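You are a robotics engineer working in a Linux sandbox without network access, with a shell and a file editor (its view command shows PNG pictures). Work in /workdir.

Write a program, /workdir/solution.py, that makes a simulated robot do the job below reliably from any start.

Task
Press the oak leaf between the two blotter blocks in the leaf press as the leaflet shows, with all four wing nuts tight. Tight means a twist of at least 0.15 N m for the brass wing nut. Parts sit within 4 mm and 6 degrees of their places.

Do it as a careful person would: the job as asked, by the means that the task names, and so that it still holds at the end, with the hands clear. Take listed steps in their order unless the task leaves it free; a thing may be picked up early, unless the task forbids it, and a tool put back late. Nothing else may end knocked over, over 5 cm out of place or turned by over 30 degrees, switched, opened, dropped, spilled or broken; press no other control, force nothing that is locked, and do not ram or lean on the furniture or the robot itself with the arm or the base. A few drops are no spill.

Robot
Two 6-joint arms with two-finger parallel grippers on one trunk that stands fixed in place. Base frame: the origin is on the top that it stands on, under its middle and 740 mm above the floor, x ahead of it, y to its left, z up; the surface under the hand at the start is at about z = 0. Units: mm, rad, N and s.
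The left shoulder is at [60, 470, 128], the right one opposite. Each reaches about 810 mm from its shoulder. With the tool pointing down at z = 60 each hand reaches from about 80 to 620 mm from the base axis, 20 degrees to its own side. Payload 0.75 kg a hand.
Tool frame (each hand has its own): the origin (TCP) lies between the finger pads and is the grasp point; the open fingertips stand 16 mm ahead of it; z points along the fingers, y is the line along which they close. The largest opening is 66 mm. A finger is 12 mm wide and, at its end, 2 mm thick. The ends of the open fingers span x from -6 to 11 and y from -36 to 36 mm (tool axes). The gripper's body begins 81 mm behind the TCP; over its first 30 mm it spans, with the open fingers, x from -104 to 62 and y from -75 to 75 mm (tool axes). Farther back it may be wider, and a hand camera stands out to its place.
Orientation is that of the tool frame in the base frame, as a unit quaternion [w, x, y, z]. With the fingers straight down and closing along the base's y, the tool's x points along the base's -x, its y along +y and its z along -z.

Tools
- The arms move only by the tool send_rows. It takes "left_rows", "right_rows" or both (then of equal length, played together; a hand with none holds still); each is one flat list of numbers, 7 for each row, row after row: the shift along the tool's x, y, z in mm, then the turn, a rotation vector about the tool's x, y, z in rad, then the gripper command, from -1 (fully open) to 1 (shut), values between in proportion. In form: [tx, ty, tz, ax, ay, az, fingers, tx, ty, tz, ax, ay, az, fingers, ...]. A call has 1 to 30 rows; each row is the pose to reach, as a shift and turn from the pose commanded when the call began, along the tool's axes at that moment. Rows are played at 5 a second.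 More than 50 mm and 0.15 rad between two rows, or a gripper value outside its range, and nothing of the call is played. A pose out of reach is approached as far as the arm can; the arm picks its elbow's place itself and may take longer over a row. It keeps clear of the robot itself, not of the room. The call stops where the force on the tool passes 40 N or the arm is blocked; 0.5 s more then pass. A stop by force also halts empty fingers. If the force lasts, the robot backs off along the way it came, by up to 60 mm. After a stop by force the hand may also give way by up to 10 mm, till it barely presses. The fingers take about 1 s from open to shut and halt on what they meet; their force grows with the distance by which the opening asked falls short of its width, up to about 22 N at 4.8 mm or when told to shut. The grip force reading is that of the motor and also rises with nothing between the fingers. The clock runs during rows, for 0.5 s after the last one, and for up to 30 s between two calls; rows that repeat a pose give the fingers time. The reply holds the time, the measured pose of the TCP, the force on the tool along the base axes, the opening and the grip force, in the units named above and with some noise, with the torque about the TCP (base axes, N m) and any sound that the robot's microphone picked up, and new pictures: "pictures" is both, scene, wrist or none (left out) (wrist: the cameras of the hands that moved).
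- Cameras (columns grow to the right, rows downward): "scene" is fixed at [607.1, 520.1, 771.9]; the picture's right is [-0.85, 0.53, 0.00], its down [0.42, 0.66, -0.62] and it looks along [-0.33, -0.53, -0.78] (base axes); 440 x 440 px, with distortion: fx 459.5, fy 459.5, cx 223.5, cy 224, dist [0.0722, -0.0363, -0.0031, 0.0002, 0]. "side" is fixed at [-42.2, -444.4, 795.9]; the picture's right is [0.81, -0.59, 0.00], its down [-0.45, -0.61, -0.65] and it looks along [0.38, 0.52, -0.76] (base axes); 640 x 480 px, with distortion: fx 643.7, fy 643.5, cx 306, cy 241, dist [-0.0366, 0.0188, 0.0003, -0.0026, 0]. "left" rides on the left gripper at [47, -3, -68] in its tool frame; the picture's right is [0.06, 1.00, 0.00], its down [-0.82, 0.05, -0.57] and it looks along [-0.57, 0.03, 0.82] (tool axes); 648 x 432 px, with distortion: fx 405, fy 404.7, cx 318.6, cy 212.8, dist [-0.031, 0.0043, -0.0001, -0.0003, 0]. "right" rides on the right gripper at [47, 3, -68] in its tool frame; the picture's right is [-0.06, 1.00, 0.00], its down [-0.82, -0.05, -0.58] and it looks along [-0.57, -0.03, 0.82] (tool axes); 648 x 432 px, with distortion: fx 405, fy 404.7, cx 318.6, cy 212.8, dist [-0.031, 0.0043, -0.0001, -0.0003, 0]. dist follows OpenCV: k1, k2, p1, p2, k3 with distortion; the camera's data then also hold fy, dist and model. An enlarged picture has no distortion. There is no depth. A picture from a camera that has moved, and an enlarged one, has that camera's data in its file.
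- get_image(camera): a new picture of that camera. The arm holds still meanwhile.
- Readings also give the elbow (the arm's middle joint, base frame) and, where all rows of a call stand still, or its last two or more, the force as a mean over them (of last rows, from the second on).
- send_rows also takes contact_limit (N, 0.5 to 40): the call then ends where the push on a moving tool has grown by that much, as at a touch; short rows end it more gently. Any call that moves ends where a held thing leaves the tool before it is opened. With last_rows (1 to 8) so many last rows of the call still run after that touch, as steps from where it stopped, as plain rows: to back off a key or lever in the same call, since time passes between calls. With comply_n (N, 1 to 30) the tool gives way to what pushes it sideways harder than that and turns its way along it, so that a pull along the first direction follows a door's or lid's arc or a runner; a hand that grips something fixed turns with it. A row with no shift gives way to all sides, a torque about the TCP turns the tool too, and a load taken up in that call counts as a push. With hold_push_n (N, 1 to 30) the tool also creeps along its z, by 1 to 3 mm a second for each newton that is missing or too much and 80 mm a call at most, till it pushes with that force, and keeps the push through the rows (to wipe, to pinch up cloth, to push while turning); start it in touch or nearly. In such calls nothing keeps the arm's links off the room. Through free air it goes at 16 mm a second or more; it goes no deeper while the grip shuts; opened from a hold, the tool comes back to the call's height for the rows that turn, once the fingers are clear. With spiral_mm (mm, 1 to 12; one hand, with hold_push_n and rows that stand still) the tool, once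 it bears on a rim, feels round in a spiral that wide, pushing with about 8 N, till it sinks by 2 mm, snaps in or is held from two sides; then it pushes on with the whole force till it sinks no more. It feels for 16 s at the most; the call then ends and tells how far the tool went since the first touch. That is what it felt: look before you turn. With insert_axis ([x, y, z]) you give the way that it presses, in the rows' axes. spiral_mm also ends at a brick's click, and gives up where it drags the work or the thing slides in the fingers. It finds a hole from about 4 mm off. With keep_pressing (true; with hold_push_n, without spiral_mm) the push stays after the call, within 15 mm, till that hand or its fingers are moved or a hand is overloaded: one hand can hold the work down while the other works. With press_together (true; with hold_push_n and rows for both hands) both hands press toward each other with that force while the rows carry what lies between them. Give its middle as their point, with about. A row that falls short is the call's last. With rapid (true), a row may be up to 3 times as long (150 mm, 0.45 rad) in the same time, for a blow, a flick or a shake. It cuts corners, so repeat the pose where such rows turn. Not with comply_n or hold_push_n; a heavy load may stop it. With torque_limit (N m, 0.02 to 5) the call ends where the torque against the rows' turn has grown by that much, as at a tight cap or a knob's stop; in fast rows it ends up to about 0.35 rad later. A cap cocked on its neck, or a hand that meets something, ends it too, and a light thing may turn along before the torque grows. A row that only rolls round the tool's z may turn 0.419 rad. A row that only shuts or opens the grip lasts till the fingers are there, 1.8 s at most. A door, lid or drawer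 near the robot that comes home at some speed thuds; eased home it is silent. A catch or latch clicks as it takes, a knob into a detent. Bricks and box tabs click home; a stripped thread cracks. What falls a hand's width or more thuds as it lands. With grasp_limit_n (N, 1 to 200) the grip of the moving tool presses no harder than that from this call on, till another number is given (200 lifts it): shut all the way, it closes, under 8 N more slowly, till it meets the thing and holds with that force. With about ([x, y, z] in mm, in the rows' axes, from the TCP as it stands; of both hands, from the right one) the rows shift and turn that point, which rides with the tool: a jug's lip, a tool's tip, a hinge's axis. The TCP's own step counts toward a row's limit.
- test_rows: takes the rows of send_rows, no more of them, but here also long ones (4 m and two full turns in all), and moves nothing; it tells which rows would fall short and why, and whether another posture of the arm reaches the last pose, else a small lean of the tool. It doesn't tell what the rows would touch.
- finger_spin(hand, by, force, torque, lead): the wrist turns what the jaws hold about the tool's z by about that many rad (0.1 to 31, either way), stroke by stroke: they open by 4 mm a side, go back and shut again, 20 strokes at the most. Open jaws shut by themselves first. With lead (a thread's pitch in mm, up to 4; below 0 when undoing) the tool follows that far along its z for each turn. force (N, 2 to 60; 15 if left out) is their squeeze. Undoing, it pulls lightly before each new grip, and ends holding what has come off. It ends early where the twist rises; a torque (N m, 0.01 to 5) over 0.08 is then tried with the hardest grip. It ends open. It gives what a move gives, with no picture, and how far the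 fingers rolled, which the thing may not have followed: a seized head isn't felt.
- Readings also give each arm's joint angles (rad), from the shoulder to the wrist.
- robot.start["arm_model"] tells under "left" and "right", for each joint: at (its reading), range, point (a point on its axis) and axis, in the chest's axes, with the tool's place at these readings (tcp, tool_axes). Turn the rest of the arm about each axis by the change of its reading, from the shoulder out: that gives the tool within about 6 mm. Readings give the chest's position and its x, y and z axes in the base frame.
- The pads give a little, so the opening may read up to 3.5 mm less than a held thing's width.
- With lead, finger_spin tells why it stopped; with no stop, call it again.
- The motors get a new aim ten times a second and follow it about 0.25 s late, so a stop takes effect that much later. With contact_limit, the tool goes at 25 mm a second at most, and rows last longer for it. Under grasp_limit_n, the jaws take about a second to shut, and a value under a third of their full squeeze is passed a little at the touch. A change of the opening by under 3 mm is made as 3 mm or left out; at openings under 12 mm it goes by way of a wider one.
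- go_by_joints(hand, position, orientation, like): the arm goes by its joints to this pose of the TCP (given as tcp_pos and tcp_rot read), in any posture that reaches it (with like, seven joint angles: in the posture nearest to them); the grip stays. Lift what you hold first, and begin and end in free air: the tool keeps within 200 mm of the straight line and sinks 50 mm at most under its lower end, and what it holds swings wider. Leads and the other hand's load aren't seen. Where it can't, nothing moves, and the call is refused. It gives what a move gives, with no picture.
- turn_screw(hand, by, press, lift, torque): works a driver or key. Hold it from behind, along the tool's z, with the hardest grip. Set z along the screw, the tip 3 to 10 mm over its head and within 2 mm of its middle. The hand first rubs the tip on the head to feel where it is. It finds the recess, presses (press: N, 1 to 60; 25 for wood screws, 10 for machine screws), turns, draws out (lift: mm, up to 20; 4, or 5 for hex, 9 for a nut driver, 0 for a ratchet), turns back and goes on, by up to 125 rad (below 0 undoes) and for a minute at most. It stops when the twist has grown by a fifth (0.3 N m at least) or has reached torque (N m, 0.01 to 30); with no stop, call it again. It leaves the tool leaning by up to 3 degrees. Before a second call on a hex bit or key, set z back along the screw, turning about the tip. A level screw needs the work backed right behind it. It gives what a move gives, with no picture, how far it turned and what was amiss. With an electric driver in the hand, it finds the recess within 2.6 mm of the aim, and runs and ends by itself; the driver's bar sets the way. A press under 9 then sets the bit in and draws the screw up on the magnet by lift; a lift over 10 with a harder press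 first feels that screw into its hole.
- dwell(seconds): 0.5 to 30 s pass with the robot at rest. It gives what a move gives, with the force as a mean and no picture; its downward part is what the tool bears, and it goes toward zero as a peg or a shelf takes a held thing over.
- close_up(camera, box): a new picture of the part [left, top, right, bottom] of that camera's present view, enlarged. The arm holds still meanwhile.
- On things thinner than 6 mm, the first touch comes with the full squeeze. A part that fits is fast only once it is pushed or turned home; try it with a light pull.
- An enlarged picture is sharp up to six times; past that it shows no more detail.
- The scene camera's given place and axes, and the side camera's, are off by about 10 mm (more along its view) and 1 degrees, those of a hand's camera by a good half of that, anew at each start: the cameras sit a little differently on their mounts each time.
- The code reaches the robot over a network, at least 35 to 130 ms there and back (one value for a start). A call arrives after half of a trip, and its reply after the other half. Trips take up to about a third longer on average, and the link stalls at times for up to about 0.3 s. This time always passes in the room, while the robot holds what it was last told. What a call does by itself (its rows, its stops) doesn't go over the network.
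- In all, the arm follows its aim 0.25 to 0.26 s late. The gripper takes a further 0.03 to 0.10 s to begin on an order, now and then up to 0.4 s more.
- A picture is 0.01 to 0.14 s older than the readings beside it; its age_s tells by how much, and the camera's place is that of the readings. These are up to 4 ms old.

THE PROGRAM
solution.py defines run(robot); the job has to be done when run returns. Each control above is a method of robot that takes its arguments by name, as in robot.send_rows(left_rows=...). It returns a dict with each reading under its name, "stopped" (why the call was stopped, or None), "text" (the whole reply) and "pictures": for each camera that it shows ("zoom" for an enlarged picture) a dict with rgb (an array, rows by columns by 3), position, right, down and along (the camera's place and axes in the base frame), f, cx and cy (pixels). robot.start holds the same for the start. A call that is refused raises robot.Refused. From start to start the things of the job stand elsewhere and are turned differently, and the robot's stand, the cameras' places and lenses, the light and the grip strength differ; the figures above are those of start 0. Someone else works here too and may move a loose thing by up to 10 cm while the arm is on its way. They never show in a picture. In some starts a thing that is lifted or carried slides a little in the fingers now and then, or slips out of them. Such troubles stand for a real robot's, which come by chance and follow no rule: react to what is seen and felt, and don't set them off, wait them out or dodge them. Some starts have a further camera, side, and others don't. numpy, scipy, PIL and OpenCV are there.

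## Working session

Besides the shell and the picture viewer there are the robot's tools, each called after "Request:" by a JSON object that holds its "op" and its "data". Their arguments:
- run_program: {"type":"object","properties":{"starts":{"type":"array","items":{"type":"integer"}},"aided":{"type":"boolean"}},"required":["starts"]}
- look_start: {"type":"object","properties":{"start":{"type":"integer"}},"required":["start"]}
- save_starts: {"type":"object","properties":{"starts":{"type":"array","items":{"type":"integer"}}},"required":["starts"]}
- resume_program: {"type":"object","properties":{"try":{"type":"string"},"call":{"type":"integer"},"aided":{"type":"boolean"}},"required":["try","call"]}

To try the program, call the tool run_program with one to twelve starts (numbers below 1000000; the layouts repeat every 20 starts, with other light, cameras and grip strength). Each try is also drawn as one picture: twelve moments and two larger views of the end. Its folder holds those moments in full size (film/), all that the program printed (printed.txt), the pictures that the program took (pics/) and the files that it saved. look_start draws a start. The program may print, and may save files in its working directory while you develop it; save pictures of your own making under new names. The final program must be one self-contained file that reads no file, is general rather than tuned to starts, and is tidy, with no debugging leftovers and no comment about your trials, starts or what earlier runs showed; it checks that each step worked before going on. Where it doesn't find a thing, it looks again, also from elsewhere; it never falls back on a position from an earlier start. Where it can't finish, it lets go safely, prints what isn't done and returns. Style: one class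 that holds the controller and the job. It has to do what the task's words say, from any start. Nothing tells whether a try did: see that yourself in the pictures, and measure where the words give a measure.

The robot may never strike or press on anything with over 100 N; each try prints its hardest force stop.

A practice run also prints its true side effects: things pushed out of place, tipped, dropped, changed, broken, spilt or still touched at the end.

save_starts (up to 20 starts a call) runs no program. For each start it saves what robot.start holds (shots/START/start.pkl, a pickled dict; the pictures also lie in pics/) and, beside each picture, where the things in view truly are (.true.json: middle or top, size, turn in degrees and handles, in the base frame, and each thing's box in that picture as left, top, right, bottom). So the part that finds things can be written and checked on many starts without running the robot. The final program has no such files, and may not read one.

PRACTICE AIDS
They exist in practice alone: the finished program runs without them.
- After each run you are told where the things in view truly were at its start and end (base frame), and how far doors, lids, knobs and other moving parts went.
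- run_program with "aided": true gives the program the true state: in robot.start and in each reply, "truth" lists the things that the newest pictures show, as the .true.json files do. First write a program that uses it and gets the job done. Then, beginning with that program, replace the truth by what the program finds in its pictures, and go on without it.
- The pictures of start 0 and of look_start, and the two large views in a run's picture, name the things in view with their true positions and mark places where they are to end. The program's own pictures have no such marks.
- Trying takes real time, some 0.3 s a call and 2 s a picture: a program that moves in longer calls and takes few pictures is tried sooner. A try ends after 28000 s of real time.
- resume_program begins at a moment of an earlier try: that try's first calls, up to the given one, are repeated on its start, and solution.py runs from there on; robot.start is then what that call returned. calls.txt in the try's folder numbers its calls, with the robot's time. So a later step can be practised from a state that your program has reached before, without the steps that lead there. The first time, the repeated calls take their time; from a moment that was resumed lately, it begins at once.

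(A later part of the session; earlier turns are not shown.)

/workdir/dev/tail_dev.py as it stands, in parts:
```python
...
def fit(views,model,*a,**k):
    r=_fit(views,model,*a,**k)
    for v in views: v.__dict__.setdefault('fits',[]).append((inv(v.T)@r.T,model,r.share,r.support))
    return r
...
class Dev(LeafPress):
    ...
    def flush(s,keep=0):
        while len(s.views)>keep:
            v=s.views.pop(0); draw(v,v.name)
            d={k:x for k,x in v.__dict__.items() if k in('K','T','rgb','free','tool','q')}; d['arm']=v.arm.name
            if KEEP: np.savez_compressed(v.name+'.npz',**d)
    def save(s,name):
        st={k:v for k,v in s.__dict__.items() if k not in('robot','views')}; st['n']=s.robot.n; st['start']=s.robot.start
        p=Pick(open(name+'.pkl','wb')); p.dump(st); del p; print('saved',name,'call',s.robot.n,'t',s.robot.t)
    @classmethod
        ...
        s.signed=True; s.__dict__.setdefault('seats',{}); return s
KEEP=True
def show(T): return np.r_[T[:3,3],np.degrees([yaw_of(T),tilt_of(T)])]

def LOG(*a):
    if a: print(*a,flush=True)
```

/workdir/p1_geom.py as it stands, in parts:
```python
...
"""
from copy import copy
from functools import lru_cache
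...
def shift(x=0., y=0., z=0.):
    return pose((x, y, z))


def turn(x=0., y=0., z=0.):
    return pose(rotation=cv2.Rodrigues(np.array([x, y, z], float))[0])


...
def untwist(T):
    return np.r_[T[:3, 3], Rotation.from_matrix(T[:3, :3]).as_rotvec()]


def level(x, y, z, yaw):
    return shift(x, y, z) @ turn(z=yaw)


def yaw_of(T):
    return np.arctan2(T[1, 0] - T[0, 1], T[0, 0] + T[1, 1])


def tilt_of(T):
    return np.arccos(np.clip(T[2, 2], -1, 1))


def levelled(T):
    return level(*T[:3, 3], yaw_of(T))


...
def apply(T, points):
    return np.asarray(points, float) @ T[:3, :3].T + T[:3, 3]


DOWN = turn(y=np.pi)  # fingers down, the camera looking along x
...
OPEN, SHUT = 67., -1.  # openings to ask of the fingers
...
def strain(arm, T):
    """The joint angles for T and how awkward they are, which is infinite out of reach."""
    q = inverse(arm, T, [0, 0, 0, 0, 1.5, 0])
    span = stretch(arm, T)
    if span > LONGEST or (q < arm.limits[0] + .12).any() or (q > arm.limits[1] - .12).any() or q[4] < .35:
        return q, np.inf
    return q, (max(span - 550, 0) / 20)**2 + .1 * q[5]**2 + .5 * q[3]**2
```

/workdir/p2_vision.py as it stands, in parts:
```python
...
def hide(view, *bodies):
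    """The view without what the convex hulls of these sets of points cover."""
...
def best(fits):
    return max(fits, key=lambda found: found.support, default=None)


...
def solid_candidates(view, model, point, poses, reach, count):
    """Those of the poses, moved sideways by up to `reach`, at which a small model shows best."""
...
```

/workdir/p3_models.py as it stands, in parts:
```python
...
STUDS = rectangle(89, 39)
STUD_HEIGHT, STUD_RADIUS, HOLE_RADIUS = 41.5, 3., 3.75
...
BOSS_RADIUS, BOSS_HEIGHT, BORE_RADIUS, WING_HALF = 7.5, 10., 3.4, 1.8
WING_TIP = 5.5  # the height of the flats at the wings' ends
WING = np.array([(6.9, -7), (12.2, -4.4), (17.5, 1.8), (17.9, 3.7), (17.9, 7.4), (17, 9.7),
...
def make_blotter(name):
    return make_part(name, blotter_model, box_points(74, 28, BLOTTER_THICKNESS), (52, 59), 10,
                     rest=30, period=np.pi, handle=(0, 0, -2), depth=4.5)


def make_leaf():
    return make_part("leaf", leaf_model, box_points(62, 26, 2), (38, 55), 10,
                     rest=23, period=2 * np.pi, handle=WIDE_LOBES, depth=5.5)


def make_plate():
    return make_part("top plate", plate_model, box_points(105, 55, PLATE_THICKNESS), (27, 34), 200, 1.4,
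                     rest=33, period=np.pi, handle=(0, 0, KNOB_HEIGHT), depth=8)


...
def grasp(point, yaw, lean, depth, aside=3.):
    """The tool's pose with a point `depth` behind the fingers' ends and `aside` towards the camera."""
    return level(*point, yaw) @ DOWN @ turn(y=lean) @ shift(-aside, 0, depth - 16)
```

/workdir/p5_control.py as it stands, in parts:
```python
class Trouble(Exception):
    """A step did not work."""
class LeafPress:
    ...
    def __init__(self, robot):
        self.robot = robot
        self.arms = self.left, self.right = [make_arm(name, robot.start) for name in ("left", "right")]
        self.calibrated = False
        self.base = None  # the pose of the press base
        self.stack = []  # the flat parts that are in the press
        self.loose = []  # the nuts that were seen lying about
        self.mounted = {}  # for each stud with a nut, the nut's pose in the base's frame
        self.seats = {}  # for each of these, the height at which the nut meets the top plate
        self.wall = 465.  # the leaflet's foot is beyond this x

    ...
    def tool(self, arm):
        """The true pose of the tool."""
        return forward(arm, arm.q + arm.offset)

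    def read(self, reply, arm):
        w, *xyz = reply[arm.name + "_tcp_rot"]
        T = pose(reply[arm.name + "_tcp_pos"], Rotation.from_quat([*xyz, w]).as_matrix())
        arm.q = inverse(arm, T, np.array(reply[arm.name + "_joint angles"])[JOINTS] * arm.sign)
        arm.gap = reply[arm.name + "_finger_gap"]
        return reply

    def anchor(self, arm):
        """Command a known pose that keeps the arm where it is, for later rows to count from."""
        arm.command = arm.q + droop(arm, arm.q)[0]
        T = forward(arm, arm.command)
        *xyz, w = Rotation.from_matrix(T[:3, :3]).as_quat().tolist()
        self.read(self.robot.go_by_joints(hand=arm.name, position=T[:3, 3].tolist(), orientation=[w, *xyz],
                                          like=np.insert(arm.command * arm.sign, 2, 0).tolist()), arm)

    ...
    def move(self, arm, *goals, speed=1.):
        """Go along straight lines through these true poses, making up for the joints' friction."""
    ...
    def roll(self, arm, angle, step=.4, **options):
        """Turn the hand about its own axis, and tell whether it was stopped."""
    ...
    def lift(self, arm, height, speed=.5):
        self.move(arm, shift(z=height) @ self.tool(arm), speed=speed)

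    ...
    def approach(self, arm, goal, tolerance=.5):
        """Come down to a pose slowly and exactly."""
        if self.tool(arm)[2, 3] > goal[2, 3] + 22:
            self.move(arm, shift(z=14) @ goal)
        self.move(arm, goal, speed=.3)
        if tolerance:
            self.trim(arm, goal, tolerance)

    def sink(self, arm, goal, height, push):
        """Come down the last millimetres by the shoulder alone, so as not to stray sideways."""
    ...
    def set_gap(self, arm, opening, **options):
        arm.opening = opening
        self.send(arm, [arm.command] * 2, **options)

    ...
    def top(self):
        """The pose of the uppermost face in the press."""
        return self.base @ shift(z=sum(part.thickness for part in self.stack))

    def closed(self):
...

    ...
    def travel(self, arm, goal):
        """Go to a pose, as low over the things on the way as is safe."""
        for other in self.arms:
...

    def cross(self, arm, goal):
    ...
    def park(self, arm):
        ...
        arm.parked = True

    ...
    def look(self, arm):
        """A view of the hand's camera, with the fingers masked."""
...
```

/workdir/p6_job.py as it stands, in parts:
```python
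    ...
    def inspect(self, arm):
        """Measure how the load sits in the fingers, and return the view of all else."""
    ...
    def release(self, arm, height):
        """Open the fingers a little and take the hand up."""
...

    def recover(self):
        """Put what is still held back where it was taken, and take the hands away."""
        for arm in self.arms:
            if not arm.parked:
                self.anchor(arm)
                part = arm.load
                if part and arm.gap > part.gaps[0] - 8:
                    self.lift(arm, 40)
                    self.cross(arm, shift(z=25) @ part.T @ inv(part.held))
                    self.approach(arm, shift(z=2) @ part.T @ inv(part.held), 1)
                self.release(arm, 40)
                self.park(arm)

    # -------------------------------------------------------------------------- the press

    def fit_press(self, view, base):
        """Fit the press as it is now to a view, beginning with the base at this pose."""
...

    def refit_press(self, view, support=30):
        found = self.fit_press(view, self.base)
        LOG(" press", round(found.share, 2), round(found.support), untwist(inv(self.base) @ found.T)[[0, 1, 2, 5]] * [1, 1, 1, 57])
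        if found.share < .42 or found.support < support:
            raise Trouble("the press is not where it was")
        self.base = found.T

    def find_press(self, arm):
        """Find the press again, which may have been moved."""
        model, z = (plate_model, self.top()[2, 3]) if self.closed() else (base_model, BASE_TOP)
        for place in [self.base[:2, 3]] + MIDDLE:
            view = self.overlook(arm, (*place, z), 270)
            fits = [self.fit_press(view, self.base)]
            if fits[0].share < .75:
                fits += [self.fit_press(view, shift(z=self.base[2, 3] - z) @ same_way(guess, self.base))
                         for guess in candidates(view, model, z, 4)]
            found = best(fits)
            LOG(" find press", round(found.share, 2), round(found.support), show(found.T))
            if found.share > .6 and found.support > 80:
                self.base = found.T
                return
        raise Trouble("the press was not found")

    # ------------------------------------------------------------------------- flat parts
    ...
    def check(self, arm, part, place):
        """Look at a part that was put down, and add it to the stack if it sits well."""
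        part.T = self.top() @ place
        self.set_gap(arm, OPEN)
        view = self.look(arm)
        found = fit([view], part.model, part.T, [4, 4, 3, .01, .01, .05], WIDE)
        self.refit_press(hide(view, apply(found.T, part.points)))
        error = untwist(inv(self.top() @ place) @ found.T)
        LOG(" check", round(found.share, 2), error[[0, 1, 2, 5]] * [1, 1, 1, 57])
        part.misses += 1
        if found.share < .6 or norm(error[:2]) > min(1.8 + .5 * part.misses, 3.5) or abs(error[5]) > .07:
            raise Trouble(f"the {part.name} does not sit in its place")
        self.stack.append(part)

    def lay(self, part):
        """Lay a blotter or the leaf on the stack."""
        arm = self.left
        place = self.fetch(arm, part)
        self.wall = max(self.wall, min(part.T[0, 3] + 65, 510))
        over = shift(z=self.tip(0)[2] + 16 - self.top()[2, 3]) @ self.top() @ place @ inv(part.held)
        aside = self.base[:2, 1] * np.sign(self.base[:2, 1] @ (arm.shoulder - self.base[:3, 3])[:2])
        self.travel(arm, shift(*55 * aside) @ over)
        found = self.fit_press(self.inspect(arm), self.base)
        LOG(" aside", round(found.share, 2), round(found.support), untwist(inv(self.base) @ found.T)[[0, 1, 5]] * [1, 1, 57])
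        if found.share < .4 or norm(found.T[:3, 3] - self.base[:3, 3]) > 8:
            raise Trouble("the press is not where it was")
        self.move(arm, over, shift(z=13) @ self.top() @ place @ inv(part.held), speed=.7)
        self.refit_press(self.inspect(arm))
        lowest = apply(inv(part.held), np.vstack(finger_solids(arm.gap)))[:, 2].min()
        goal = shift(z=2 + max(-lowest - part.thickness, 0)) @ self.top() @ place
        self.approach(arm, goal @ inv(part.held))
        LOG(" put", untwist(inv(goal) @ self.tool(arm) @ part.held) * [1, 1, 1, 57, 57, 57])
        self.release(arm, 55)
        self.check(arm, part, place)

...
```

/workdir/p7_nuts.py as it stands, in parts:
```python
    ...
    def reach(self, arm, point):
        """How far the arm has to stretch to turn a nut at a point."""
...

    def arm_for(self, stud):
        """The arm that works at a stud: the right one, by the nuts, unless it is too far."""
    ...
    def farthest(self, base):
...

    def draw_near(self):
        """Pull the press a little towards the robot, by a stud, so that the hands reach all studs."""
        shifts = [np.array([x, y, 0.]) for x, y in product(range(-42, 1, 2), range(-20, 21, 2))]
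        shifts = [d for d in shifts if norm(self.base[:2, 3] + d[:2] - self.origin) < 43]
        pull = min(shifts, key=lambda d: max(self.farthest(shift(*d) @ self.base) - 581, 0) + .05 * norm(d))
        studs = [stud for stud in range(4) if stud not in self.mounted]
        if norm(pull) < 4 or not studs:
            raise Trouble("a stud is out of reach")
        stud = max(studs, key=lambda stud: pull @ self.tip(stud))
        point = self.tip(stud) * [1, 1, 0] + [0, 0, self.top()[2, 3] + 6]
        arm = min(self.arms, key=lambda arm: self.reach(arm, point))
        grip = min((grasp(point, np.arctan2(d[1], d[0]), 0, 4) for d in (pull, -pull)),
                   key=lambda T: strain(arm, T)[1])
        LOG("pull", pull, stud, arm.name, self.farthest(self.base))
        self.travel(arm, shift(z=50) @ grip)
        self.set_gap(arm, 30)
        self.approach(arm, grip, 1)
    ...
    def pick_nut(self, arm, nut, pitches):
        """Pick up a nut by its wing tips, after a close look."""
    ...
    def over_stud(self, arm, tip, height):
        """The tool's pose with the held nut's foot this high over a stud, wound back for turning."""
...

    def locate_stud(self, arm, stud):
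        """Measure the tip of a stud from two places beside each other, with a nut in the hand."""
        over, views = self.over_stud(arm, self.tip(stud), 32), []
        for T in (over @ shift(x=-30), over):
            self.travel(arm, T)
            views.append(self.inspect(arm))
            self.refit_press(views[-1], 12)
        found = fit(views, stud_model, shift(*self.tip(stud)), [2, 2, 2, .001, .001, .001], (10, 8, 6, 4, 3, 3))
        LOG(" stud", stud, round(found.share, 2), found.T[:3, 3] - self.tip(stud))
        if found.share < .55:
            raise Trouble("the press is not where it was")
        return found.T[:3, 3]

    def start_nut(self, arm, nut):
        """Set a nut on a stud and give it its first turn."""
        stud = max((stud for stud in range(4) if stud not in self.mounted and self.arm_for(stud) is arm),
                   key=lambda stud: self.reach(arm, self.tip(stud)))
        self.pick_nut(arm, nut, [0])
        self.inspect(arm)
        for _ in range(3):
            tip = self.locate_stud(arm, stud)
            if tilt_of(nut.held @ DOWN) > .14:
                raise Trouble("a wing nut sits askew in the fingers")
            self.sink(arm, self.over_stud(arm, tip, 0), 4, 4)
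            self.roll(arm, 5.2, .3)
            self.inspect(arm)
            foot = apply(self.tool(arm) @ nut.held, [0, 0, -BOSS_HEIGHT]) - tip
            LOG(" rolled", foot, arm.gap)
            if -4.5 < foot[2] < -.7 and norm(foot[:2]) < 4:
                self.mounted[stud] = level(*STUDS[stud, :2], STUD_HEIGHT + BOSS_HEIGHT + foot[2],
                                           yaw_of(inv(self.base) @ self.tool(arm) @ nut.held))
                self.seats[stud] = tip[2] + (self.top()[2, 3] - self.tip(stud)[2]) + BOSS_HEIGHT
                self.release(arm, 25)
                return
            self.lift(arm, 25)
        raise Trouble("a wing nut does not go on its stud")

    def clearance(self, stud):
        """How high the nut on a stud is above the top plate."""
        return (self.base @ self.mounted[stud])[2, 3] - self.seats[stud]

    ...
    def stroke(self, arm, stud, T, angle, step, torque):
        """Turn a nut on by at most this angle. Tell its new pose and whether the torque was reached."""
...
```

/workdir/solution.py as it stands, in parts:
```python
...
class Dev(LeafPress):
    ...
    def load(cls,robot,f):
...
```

```bash
cd /workdir && python3 - <<'E'
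import json,glob
for k in range(20):
    d=json.load(open(f'shots/{k}/pics/000_scene.true.json'))
    d=d if isinstance(d,list) else d.get('things',d)
    print(k,[(t['name'][:11],t['centre'][:2],t['yaw']) for t in d if 'board' in t['name'] or 'leaflet' in t['name']], sorted({t['name'] for t in d}-{'leaf press base','blotter block','press top plate','brass wing nut','press parts board','leaf press leaflet'}))
E
for r in 036 037 039 041; do stat -c '%y' runs/${r}_start4/solution.py runs/${r}_start4/film.png; done
```

```text
0 [('press parts', [360.0, 45.0], -91.0), ('leaf press ', [618.0, 46.0], -90.0)] ['orange oak leaf']
1 [('press parts', [309.0, 77.0], -91.0), ('leaf press ', [575.0, 35.0], -90.0)] ['orange oak leaf', 'striped runner']
2 [('press parts', [311.0, 20.0], -90.0), ('leaf press ', [569.0, -44.0], -89.0)] ['orange oak leaf', 'striped runner']
3 [('press parts', [355.0, 85.0], -90.0), ('leaf press ', [619.0, 59.0], -91.0)] ['orange oak leaf']
4 [('press parts', [305.0, -15.0], -90.0), ('leaf press ', [561.0, 4.0], -89.0)] ['orange oak leaf']
5 [('press parts', [354.0, 40.0], -89.0), ('leaf press ', [620.0, 26.0], -89.0)] ['orange oak leaf']
6 [('press parts', [305.0, -15.0], -90.0), ('leaf press ', [564.0, -5.0], -91.0)] ['orange oak leaf']
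7 [('press parts', [304.0, -10.0], -92.0), ('leaf press ', [571.0, -54.0], -90.0)] ['orange oak leaf']
8 [('press parts', [302.0, 82.0], -92.0), ('leaf press ', [575.0, 85.0], -90.0)] ['orange oak leaf']
9 [('press parts', [305.0, 85.0], -90.0), ('leaf press ', [566.0, 109.0], -91.0)] ['orange oak leaf']
10 [('press parts', [304.0, 11.0], -92.0), ('leaf press ', [575.0, -15.0], -90.0)] ['orange oak leaf']
11 [('press parts', [306.0, -11.0], -93.0), ('leaf press ', [575.0, -15.0], -90.0)] ['orange oak leaf']
12 [('press parts', [356.0, -59.0], -90.0), ('leaf press ', [619.0, -40.0], -92.0)] ['orange oak leaf', 'striped runner']
13 [('press parts', [359.0, 27.0], -91.0), ('leaf press ', [619.0, -64.0], -90.0)] ['orange oak leaf']
14 [('press parts', [358.0, 47.0], -90.0), ('leaf press ', [623.0, 29.0], -91.0)] ['orange oak leaf']
15 [('press parts', [355.0, 62.0], -90.0), ('leaf press ', [620.0, 100.0], -89.0)] ['orange oak leaf']
16 [('press parts', [356.0, 44.0], -89.0), ('leaf press ', [625.0, 35.0], -90.0)] ['orange oak leaf']
17 [('press parts', [353.0, 35.0], -90.0), ('leaf press ', [612.0, 10.0], -89.0)] ['orange oak leaf']
18 [('press parts', [310.0, 21.0], -89.0), ('leaf press ', [575.0, -15.0], -90.0)] ['orange oak leaf', 'striped runner']
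19 [('press parts', [302.0, 47.0], -91.0), ('leaf press ', [575.0, 35.0], -90.0)] ['orange oak leaf']
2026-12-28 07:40:43.196533289 +0000
1970-01-01 00:00:00.000000000 +0000
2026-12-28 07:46:29.903508137 +0000
1970-01-01 00:00:00.000000000 +0000
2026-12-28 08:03:34.478886222 +0000
1970-01-01 00:00:00.000000000 +0000
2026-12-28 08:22:12.464398616 +0000
1970-01-01 00:00:00.000000000 +0000
```

```bash
cd /workdir && python3 - <<'E'
s=open('p7_nuts.py').read()
i=s.index("    def locate_stud")
s=s[:i]+'''    def locate_stud(self, arm, stud):
        """Measure the tip of a stud from two places beside each other, with a nut in the hand."""
        over, views = self.over_stud(arm, self.tip(stud), 32), []
        for T in (over @ shift(x=-25), over):
            self.travel(arm, T)
            views.append(self.inspect(arm))
            self.refit_press(views[-1], 15)
        guess = shift(*self.tip(stud))
        found = best(fit(views, stud_model, guess, [3, 3, 2, .001, .001, .001], (10, 8, 6, 4, 3, 3),
                         shift(x, y) @ guess) for x, y in product((-3, 0, 3), repeat=2))
        LOG(" stud", stud, round(found.share, 2), found.T[:3, 3] - self.tip(stud))
        if found.share < .6:
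            raise Trouble("the press is not where it was")
        return found.T[:3, 3]

    def start_nut(self, arm, nut):
        """Set a nut on a stud and give it its first turn."""
        stud = max((stud for stud in range(4) if stud not in self.mounted and self.arm_for(stud) is arm),
                   key=lambda stud: self.reach(arm, self.tip(stud)))
        self.pick_nut(arm, nut, [0])
        self.inspect(arm)
        for _ in range(3):
            tip = self.locate_stud(arm, stud)
            if tilt_of(nut.held @ DOWN) > .14:
                raise Trouble("a wing nut sits askew in the fingers")
            self.mounted[stud] = level(*STUDS[stud, :2], STUD_HEIGHT + BOSS_HEIGHT - 3, 0)
            self.seats[stud] = tip[2] - self.tip(stud)[2] + self.top()[2, 3] + BOSS_HEIGHT
            self.sink(arm, self.over_stud(arm, tip, 0), 4, 4)
            self.roll(arm, 5.2, .3, torque_limit=.2)
            self.inspect(arm)
            foot = apply(self.tool(arm) @ nut.held, [0, 0, -BOSS_HEIGHT]) - tip
            LOG(" rolled", foot, arm.gap, arm.q[5])
            if -4.8 < foot[2] < 0 and norm(foot[:2]) < 4.5 and arm.q[5] > 2:
                self.mounted[stud] = self.mounted[stud] @ turn(z=yaw_of(inv(self.base) @ self.tool(arm) @ nut.held))
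                self.release(arm, 25)
                return
            self.roll(arm, -2.95 - arm.q[5])
            del self.mounted[stud]
            self.lift(arm, 25)
        raise Trouble("a wing nut does not go on its stud")

    def clearance(self, stud):
        """How high the nut on a stud is above the top plate."""
        return (self.base @ self.mounted[stud])[2, 3] - self.seats[stud]

    def sight_nut(self, arm, stud):
        """Measure the nut on a stud, which also tells where the press has slid to."""
        view, guess = self.look(arm), self.base @ self.mounted[stud]
        poses = [guess @ turn(z=yaw) for yaw in np.arange(-9, 9) * np.pi / 18]
        found = best(fit([view], nut_model, T, [3, 3, 3, .03, .03, .3], (10, 6, 4, 3, 3))
                     for _, T in solid_candidates(view, nut_model, guess[:3, 3], poses, 8, 3))
        if found.share < .7 or tilt_of(found.T) > .1:
            return False
        self.base = shift(*found.T[:2, 3] - guess[:2, 3]) @ self.base
        self.mounted[stud] = levelled(inv(self.base) @ found.T)
        LOG("  see", round(found.share, 2), untwist(inv(guess) @ found.T) * [1, 1, 1, 57, 57, 57], "clear %.2f" % self.clearance(stud))
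        return True

    def wing_grip(self, arm, stud):
        """The tool's pose around the wing tips of the nut on a stud, with room to turn it."""
        T = self.base @ self.mounted[stud]
        grips = [grasp(apply(T, (0, 0, WING_TIP)), yaw_of(T) + yaw, 0, 7, .5) for yaw in (np.pi / 2, -np.pi / 2)]
        return min(grips, key=lambda grip: abs(strain(arm, grip)[0][5] + 1.2))

    def visit(self, stud):
        """Bring an open hand down around the nut on a stud, and tell which arm it is."""
        arm = self.arm_for(stud)
        for attempt in range(2):
            if attempt:
                self.find_press(arm)
            self.travel(arm, shift(z=25) @ self.wing_grip(arm, stud))
            self.set_gap(arm, 48)
            if self.sight_nut(arm, stud):
                self.move(arm, shift(z=25) @ self.wing_grip(arm, stud))
                self.approach(arm, self.wing_grip(arm, stud), .6)
                return arm
        del self.mounted[stud]
        raise Trouble("a wing nut is not on its stud")

    def grip_wings(self, arm, stud, opening):
        """Look at the nut between the fingers, centre the hand on it and grip it."""
        if not self.sight_nut(arm, stud):
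            raise Trouble("a wing nut is not where it was")
        grip = self.wing_grip(arm, stud)
        if norm(untwist(inv(self.tool(arm)) @ grip) / [1.5, 1.8, 2, .06, .06, .06]) > 1:
            LOG("  centre", untwist(inv(self.tool(arm)) @ grip) * [1, 1, 1, 57, 57, 57])
            self.approach(arm, grip, .6)
        self.set_gap(arm, opening)
        if not 33.5 < arm.gap < 37.5:
            raise Trouble("the fingers missed a wing nut")

    def wind_back(self, arm, stud, angle):
        """Let go of a nut that was turned on by this angle, and roll back for the next stroke."""
        self.mounted[stud] = shift(z=-PITCH * angle / (2 * np.pi)) @ self.mounted[stud] @ turn(z=-angle)
        self.set_gap(arm, 48)
        self.roll(arm, strain(arm, self.wing_grip(arm, stud))[0][5] - arm.q[5] - arm.offset[5])

    def run_down(self, stud):
        """Turn a nut down until it is just above the top plate, which a single nut would tip."""
        arm = self.visit(stud)
        for _ in range(16):
            self.grip_wings(arm, stud, 31)
            before, needed = arm.q[5], 2 * np.pi * (self.clearance(stud) - .3) / PITCH
            stopped = self.roll(arm, np.clip(needed, .1, 1.8 - before), .3, torque_limit=.15)
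            LOG("  turn %.2f" % (arm.q[5] - before), arm.gap, stopped, arm.twist)
            self.wind_back(arm, stud, arm.q[5] - before)
            if self.clearance(stud) < (1.5 if stopped else .5):
                self.lift(arm, 30)
                return
        raise Trouble("a wing nut does not run down")

    def tighten(self):
        """Turn the next nut, crosswise, until it resists. If it was slack, the others are due again."""
        stud = self.rota[0]
        arm, turned, twists = self.visit(stud), 0, [0]
        while np.mean(twists[-2:]) < TWIST and turned < 8:
            self.grip_wings(arm, stud, SHUT)
            before, twists = arm.q[5], [0]
            while np.mean(twists[-2:]) < TWIST and arm.q[5] < 2.4:
                if self.roll(arm, .06 if max(twists[-2:]) > .24 else .15):
                    raise Trouble("the fingers lost a wing nut")
                twists.append(arm.twist)
            LOG("  tighten", stud, "%.2f" % (arm.q[5] - before), twists[-8:], arm.gap)
            turned += arm.q[5] - before
            self.wind_back(arm, stud, arm.q[5] - before)
        self.lift(arm, 30)
        self.tight = (self.tight if turned < .5 else set()) | ({stud} if turned < 8 else set())
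        self.rota = self.rota[1:] + [stud]

    # ---------------------------------------------------------------------------- the job

    def next_step(self):
        """The step that is due, with its arguments, or None when the job is done."""
        if not self.calibrated:
            return self.survey,
        if self.pull() is not None:
            return self.draw_near,
        if not self.closed():
            part = self.parts[len(self.stack)]
            return self.close if part.model is plate_model else self.lay, part
        for stud in self.mounted:
            if self.clearance(stud) > 1.5:
                return self.run_down, stud
        if len(self.mounted) < 4:
            return self.add_nut,
        if len(self.tight) < 4:
            return self.tighten,
        return None

    def undone(self):
        """What is left of the job, in words."""
        left = [f"the {part.name} is not in the press" for part in self.parts[len(self.stack):]]
        return left + [f"{4 - len(self.tight)} wing nuts are not tight"] * (len(self.tight) < 4)

    def run(self):
        """Do the steps in their order. After a step that did not work, recover and try again."""
        in_a_row = 0
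        for _ in range(70):
            try:
                if in_a_row:
                    self.recover()
                step = self.next_step()
                if step is None or in_a_row > 7:
                    break
                self.checkpoint(step, in_a_row)
                step[0](*step[1:])
                in_a_row = 0
            except (Trouble, self.robot.Refused) as trouble:
                print("Trying again:", trouble)
                in_a_row += 1
        for _ in range(2):
            with suppress(Trouble, self.robot.Refused):
                self.withdraw()
        print("Not done: " + "; ".join(self.undone()) if self.undone() else "The leaf is pressed.")
'''
i=s.index("    def draw_near"); j=s.index("        stud = max(studs, key")
s=s[:i]+'''    def pull(self):
        """The shift of the press that brings all its studs within reach, if one is needed."""
        if self.farthest(self.base) < 586 or len(self.mounted) == 4:
            return None
        shifts = [np.array([x, y, 0.]) for x, y in product(range(-42, 1, 2), range(-20, 21, 2))]
        shifts = [d for d in shifts if norm(self.base[:2, 3] + d[:2] - self.origin) < 41] + [np.zeros(3)]
        pull = min(shifts, key=lambda d: max(self.farthest(shift(*d) @ self.base) - 581, 0) + .05 * norm(d))
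        return pull if norm(pull) > 5 else None

    def draw_near(self):
        """Pull the press a little towards the robot, by a stud."""
        pull, studs = self.pull(), [stud for stud in range(4) if stud not in self.mounted]
'''+s[j:]
open('p7_nuts.py','w').write(s)

s=open('p6_job.py').read()
i=s.index("    def recover"); j=s.index("    # -------------------------------------------------------------------------- the press")
s=s[:i]+'''    def withdraw(self):
        """Put what is still held back where it was taken, and take the hands away."""
        for arm in self.arms:
            if not arm.parked:
                self.anchor(arm)
                part, T = arm.load, self.tool(arm)
                on_stud = any(norm(T[:3, 3] - self.tip(stud)) < 32 for stud in self.mounted)
                if part and arm.gap > part.gaps[0] - 8 and not on_stud:
                    self.lift(arm, max(130 - T[2, 3], 5))
                    self.cross(arm, shift(z=25) @ part.T @ inv(part.held))
                    with suppress(Trouble):
                        self.approach(arm, shift(z=2) @ part.T @ inv(part.held), 1)
                    self.anchor(arm)
                self.release(arm, 40)
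                self.park(arm)

    def recover(self):
        """Free the hands, and look anew for what may have moved."""
        self.withdraw()
        self.loose = []
        if self.calibrated:
            self.find_press(min(self.arms, key=lambda arm: self.reach(arm, self.base[:3, 3])))

'''+s[j:]
i=s.index("    def refit_press"); j=s.index("    def find_press")
s=s[:i]+'''    def refit_press(self, view, support=30):
        """Correct the press's pose by a view, and tell whether the view shows it well enough."""
        found = self.fit_press(view, self.base)
        LOG(" press", round(found.share, 2), round(found.support), untwist(inv(self.base) @ found.T)[[0, 1, 2, 5]] * [1, 1, 1, 57])
        shown = found.share > (.55 if self.closed() else .42) and found.support > support
        if shown:
            self.base = found.T
        return shown

'''+s[j:]
s=s.replace('''            if found.share > .6 and found.support > 80:
                self.base = found.T
''','''            if found.share > .6 and found.support > 80:
                if norm(found.T[:2, 3] - self.base[:2, 3]) > 20:
                    self.origin = found.T[:2, 3]
                self.base = found.T
''')
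s=s.replace('''        self.refit_press(hide(view, apply(found.T, part.points)))
''','''        if not self.refit_press(hide(view, apply(found.T, part.points))):
            raise Trouble("the press is not where it was")
''')
s=s.replace('''        self.refit_press(self.inspect(arm))
''','''        if not self.refit_press(self.inspect(arm)):
            raise Trouble("the press is not where it was")
''')
open('p6_job.py','w').write(s)

s=open('p5_control.py').read()
s=s.replace('''        self.stack = []  # the flat parts that are in the press
''','''        self.parts = [make_blotter("lower blotter"), make_leaf(), make_blotter("upper blotter"), make_plate()]
        self.stack = []  # those of the flat parts that are in the press
''').replace('''        self.wall = 465.''','''        self.rota, self.tight = [0, 2, 1, 3], set()  # the order of tightening, and the nuts that hold
        self.wall = 465.''').replace('''        arm.gap = reply[arm.name + "_finger_gap"]
''','''        arm.gap, arm.twist = reply[arm.name + "_finger_gap"], reply[arm.name + "_wrist_torque"][2]
''')
open('p5_control.py','w').write(s)
s=open('p1_geom.py').read()
s=s.replace("from copy import copy","from contextlib import suppress\nfrom copy import copy")
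open('p1_geom.py','w').write(s)
s=open('p3_models.py').read()
s=s.replace("WING_TIP = 5.5 ","PITCH = 1.\nTWIST = .33  # N m to tighten to, since the nuts take load off each other and friction adds to the reading\nWING_TIP = 5.5 ")
open('p3_models.py','w').write(s)
s=open('dev/tail_dev.py').read()
s=s.replace("    def save(s,name):","""    def checkpoint(s,step,row):
        print('== %s %s call %d t %.0f real %.0f cpu %.0f'%(step[0].__name__,[getattr(a,'name',a) for a in step[1:]],s.robot.n,s.robot.t,time.time()-T0,time.process_time()),flush=True); s.save('c%d'%s.robot.n,True)
    def save(s,name,quiet=False):""").replace("del p; print(","del p; quiet or print(").replace("KEEP=True","KEEP=True; T0=time.time()")
s=s.replace('''def LOG(*a):
    if a: print(*a,flush=True)''','''_log=open('log.txt','a'); _print=print
def print(*a,**k):
    if 'file' not in k: _print(*a,file=_log,flush=True)
    _print(*a,**k)
def LOG(*a):
    if a: _print(*a,file=_log,flush=True)''')
s=s.replace("_print(*a,**k)\n","if 'file' in k or not str(a[0]).startswith('=='): _print(*a,**k)\n")
open('dev/tail_dev.py','w').write(s)
E
cat > dev/tail_run.py <<'E'
def run(robot):
    J=Dev(robot)
    try: J.run()
    finally: J.flush()
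E
python3 dev/build.py dev/tail_dev.py dev/tail_run.py; df -h /workdir | tail -1; du -sh runs
```

```text
1542 lines
/dev/vda        252G  3.8G   78G   5% /
1.7G	runs
```

Request:
{"op": "run_program", "data": {"starts": [9,19,6,0]}}

```text
start 9: the program ran to its end; ended at 1561 s after 1129 calls; force stops 0; side effects: none; picture: runs/043_start9/film.png
truly, at the start (base frame, mm): leaf press base middle [255.0, 85.0, 40.0], turned -90.0 degrees; blotter block middle [210.0, 320.0, 26.0], turned -90.0 degrees; blotter block middle [390.0, 320.0, 26.0], turned -90.0 degrees; orange oak leaf middle [300.0, 325.0, 22.0], turned -90.0 degrees; press top plate middle [230.0, -155.0, 43.0], turned -90.0 degrees; brass wing nut middle [335.0, -115.0, 20.0], turned -90.0 degrees; brass wing nut middle [405.0, -115.0, 20.0], turned -90.0 degrees; brass wing nut middle [335.0, -195.0, 20.0], turned -90.0 degrees; brass wing nut middle [423.0, -216.0, 16.0], turned -118.0 degrees; press parts board middle [305.0, 85.0, 11.0], turned -90.0 degrees; leaf press leaflet middle [566.0, 109.0, 133.0], turned -91.0 degrees
truly, at the end (base frame, mm): leaf press base middle [251.0, 88.0, 40.0], turned -93.0 degrees; blotter block middle [250.0, 88.0, 44.0], turned -93.0 degrees; blotter block middle [251.0, 89.0, 33.0], turned -93.0 degrees; orange oak leaf middle [251.0, 92.0, 39.0], turned -93.0 degrees; press top plate middle [251.0, 87.0, 72.0], turned -93.0 degrees; brass wing nut middle [285.0, -3.0, 74.0], turned -8.0 degrees; brass wing nut middle [207.0, 1.0, 73.0], turned 65.0 degrees; brass wing nut middle [217.0, 179.0, 73.0], turned -117.0 degrees; brass wing nut middle [294.0, 175.0, 73.0], turned -139.0 degrees; striped runner middle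 [341.0, 580.0, 15.0], its own corners [[341.0, 555.0, 1.0], [194.0, 628.0, 25.0], [211.0, 497.0, 1.0], [498.0, 548.0, 1.0]], 25% lying open; press parts board middle [305.0, 86.0, 11.0], turned -90.0 degrees; leaf press leaflet middle [566.0, 109.0, 133.0], turned -91.0 degrees
The leaf is pressed.

start 19: the program ran to its end; ended at 1530 s after 1121 calls; force stops 0; side effects: none; picture: runs/043_start19/film.png
truly, at the start (base frame, mm): leaf press base middle [251.0, 67.0, 40.0], turned 104.0 degrees; blotter block middle [212.0, 284.0, 26.0], turned -91.0 degrees; blotter block middle [392.0, 280.0, 26.0], turned -91.0 degrees; orange oak leaf middle [302.0, 287.0, 22.0], turned -91.0 degrees; press top plate middle [221.0, -191.0, 43.0], turned -91.0 degrees; brass wing nut middle [327.0, -154.0, 20.0], turned -91.0 degrees; brass wing nut middle [397.0, -155.0, 20.0], turned -91.0 degrees; brass wing nut middle [312.0, -249.0, 16.0], turned -128.0 degrees; brass wing nut middle [392.0, -263.0, 16.0], turned -113.0 degrees; press parts board middle [302.0, 47.0, 11.0], turned -91.0 degrees; leaf press leaflet middle [575.0, 35.0, 133.0], turned -90.0 degrees
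truly, at the end (base frame, mm): leaf press base middle [248.0, 68.0, 40.0], turned 98.0 degrees; blotter block middle [249.0, 70.0, 44.0], turned -83.0 degrees; blotter block middle [247.0, 70.0, 33.0], turned -82.0 degrees; orange oak leaf middle [245.0, 73.0, 39.0], turned -78.0 degrees; press top plate middle [248.0, 68.0, 72.0], turned -82.0 degrees; brass wing nut middle [300.0, -14.0, 73.0], turned 10.0 degrees; brass wing nut middle [223.0, -25.0, 73.0], turned 1.0 degrees; brass wing nut middle [274.0, 162.0, 73.0], turned 23.0 degrees; brass wing nut middle [197.0, 151.0, 73.0], turned 8.0 degrees; striped runner middle [341.0, 530.0, 15.0], its own corners [[341.0, 505.0, 1.0], [194.0, 578.0, 25.0], [211.0, 447.0, 1.0], [498.0, 498.0, 1.0]], 25% lying open; press parts board middle [302.0, 47.0, 11.0], turned -91.0 degrees; leaf press leaflet middle [575.0, 35.0, 133.0], turned -90.0 degrees
Trying again: the fingers missed the wing nut (opening 10.2)
The leaf is pressed.

start 6: the program ran to its end; ended at 325 s after 151 calls; force stops 0; side effects: none; picture: runs/043_start6/film.png
truly, at the start (base frame, mm): leaf press base middle [245.0, -1.0, 40.0], turned 31.0 degrees; blotter block middle [210.0, 220.0, 26.0], turned -90.0 degrees; blotter block middle [390.0, 220.0, 26.0], turned -90.0 degrees; orange oak leaf middle [300.0, 225.0, 22.0], turned -90.0 degrees; press top plate middle [230.0, -255.0, 43.0], turned -90.0 degrees; brass wing nut middle [345.0, -225.0, 15.0], turned 95.0 degrees; brass wing nut middle [416.0, -207.0, 16.0], turned -70.0 degrees; brass wing nut middle [335.0, -295.0, 20.0], turned -90.0 degrees; brass wing nut middle [414.0, -280.0, 16.0], turned -104.0 degrees; press parts board middle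 [305.0, -15.0, 11.0], turned -90.0 degrees; leaf press leaflet middle [564.0, -5.0, 133.0], turned -91.0 degrees
truly, at the end (base frame, mm): leaf press base middle [245.0, -1.0, 40.0], turned 31.0 degrees; blotter block middle [210.0, 220.0, 26.0], turned -90.0 degrees; blotter block middle [337.0, 161.0, 27.0], turned -112.0 degrees; orange oak leaf middle [324.0, 222.0, 36.0], turned -108.0 degrees; press top plate middle [230.0, -255.0, 43.0], turned -90.0 degrees; brass wing nut middle [345.0, -225.0, 15.0], turned 95.0 degrees; brass wing nut middle [416.0, -207.0, 16.0], turned -70.0 degrees; brass wing nut middle [335.0, -295.0, 20.0], turned -90.0 degrees; brass wing nut middle [414.0, -280.0, 16.0], turned -104.0 degrees; striped runner middle [341.0, 479.0, 15.0], its own corners [[341.0, 455.0, 1.0], [194.0, 528.0, 25.0], [211.0, 397.0, 1.0], [498.0, 447.0, 1.0]], 25% lying open; press parts board middle [305.0, -15.0, 11.0], turned -90.0 degrees
Trying again: the left arm was stopped: stopped in row 11 (left hand): the held thing left the tool; the commanded pose is now the measured one
Trying again: the lower blotter has moved
Trying again: the lower blotter has moved
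Trying again: the lower blotter has moved
Trying again: the lower blotter has moved
Trying again: the lower blotter has moved
Trying again: the lower blotter has moved
Trying again: the lower blotter has moved
Not done: the lower blotter is not in the press; the leaf is not in the press; the upper blotter is not in the press; the top plate is not in the press; 4 wing nuts are not tight

start 0: the program ran to its end; ended at 5522 s after 4191 calls; force stops 0; side effects: none; picture: runs/043_start0/film.png
truly, at the start (base frame, mm): leaf press base middle [333.0, 8.0, 40.0], turned 13.0 degrees; blotter block middle [268.0, 281.0, 26.0], turned -91.0 degrees; blotter block middle [448.0, 279.0, 26.0], turned -91.0 degrees; orange oak leaf middle [358.0, 285.0, 22.0], turned -91.0 degrees; press top plate middle [282.0, -194.0, 43.0], turned -91.0 degrees; brass wing nut middle [388.0, -155.0, 20.0], turned -91.0 degrees; brass wing nut middle [458.0, -156.0, 20.0], turned -91.0 degrees; brass wing nut middle [387.0, -235.0, 20.0], turned -91.0 degrees; brass wing nut middle [457.0, -236.0, 20.0], turned -91.0 degrees; press parts board middle [360.0, 45.0, 11.0], turned -91.0 degrees; leaf press leaflet middle [618.0, 46.0, 133.0], turned -90.0 degrees
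truly, at the end (base frame, mm): leaf press base middle [258.0, 13.0, 40.0], turned -1.0 degrees; blotter block middle [258.0, 12.0, 33.0], turned -1.0 degrees; blotter block middle [255.0, 22.0, 45.0], turned -2.0 degrees; orange oak leaf middle [256.0, 32.0, 39.0], turned -176.0 degrees; press top plate middle [259.0, 11.0, 72.0], turned 179.0 degrees; brass wing nut middle [170.0, 53.0, 76.0], turned -72.0 degrees; brass wing nut middle [346.0, -27.0, 71.0], turned 73.0 degrees; brass wing nut middle [348.0, 51.0, 74.0], turned -119.0 degrees; brass wing nut middle [168.0, -25.0, 74.0], turned 177.0 degrees; striped runner middle [391.0, 529.0, 15.0], its own corners [[391.0, 505.0, 1.0], [244.0, 578.0, 25.0], [261.0, 447.0, 1.0], [548.0, 497.0, 1.0]], 25% lying open; press parts board middle [361.0, 45.0, 11.0], turned -91.0 degrees
Trying again: the right arm was stopped: stopped in row 1 (right hand): the held thing left the tool; the commanded pose is now the measured one
Trying again: the wing nut has slipped
Trying again: the fingers missed a wing nut
Trying again: the fingers lost a wing nut
Trying again: a wing nut does not run down
Trying again: a wing nut does not run down
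Trying again: a wing nut does not run down
Trying again: a wing nut does not run down
Trying again: a wing nut does not run down
Trying again: the fingers lost a wing nut
Trying again: the fingers lost a wing nut
Trying again: the fingers lost a wing nut
Trying again: a wing nut does not run down
Trying again: a wing nut does not run down
Trying again: a wing nut does not run down
Trying again: the fingers lost a wing nut
Trying again: a wing nut does not run down
Trying again: a wing nut does not run down
Trying again: a wing nut does not run down
Trying again: a wing nut does not run down
Trying again: a wing nut does not run down
Trying again: a wing nut does not run down
Trying again: a wing nut does not run down
Not done: 4 wing nuts are not tight
```

```bash
cd /workdir; grep -n "^==\|Trying" runs/043_start0/log.txt | head -50 | cut -c1-150; grep "^==" runs/043_start9/log.txt | tail -1
```

```text
1:== survey [] call 0 t 0 real 0 cpu 1
4:== draw_near [] call 33 t 85 real 79 cpu 18
9:== lay ['lower blotter'] call 52 t 128 real 109 cpu 19
20:== lay ['leaf'] call 79 t 169 real 145 cpu 22
31:== lay ['upper blotter'] call 113 t 212 real 187 cpu 24
42:== close ['top plate'] call 155 t 264 real 240 cpu 28
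52:== add_nut [] call 195 t 322 real 284 cpu 31
61:Trying again: the right arm was stopped: stopped in row 1 (right hand): the held thing left the tool; the commanded pose is now the measured one
63:== add_nut [] call 218 t 355 real 311 cpu 36
80:Trying again: the wing nut has slipped
82:== run_down [3] call 252 t 415 real 368 cpu 41
118:== add_nut [] call 362 t 575 real 562 cpu 46
135:== run_down [1] call 400 t 637 real 628 cpu 51
152:Trying again: the fingers missed a wing nut
154:== run_down [1] call 462 t 741 real 789 cpu 55
161:== add_nut [] call 495 t 788 real 828 cpu 56
177:== run_down [2] call 533 t 850 real 893 cpu 61
194:== add_nut [] call 593 t 940 real 997 cpu 64
202:== add_nut [] call 616 t 978 real 1032 cpu 67
216:== run_down [0] call 649 t 1030 real 1080 cpu 71
236:== tighten [] call 731 t 1132 real 1184 cpu 74
246:== tighten [] call 829 t 1218 real 1355 cpu 76
254:== tighten [] call 922 t 1308 real 1546 cpu 78
258:Trying again: the fingers lost a wing nut
260:== run_down [1] call 954 t 1354 real 1590 cpu 80
309:Trying again: a wing nut does not run down
311:== run_down [1] call 1158 t 1626 real 1950 cpu 89
357:Trying again: a wing nut does not run down
359:== run_down [1] call 1340 t 1915 real 2307 cpu 98
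405:Trying again: a wing nut does not run down
407:== run_down [1] call 1520 t 2132 real 2591 cpu 105
455:Trying again: a wing nut does not run down
457:== run_down [1] call 1713 t 2384 real 2902 cpu 112
506:Trying again: a wing nut does not run down
508:== run_down [1] call 1891 t 2608 real 3215 cpu 119
535:== tighten [] call 1991 t 2760 real 3383 cpu 123
539:Trying again: the fingers lost a wing nut
541:== run_down [1] call 2022 t 2799 real 3429 cpu 124
564:== tighten [] call 2114 t 2934 real 3578 cpu 127
568:Trying again: the fingers lost a wing nut
570:== run_down [1] call 2149 t 2978 real 3634 cpu 128
584:== tighten [] call 2209 t 3087 real 3744 cpu 131
587:Trying again: the fingers lost a wing nut
589:== run_down [1] call 2234 t 3123 real 3785 cpu 132
635:Trying again: a wing nut does not run down
637:== run_down [1] call 2440 t 3430 real 4098 cpu 140
685:Trying again: a wing nut does not run down
687:== run_down [1] call 2638 t 3717 real 4397 cpu 148
735:Trying again: a wing nut does not run down
737:== run_down [1] call 2840 t 3960 real 4661 cpu 156
== tighten [] call 1104 t 1534 real 1900 cpu 82
```

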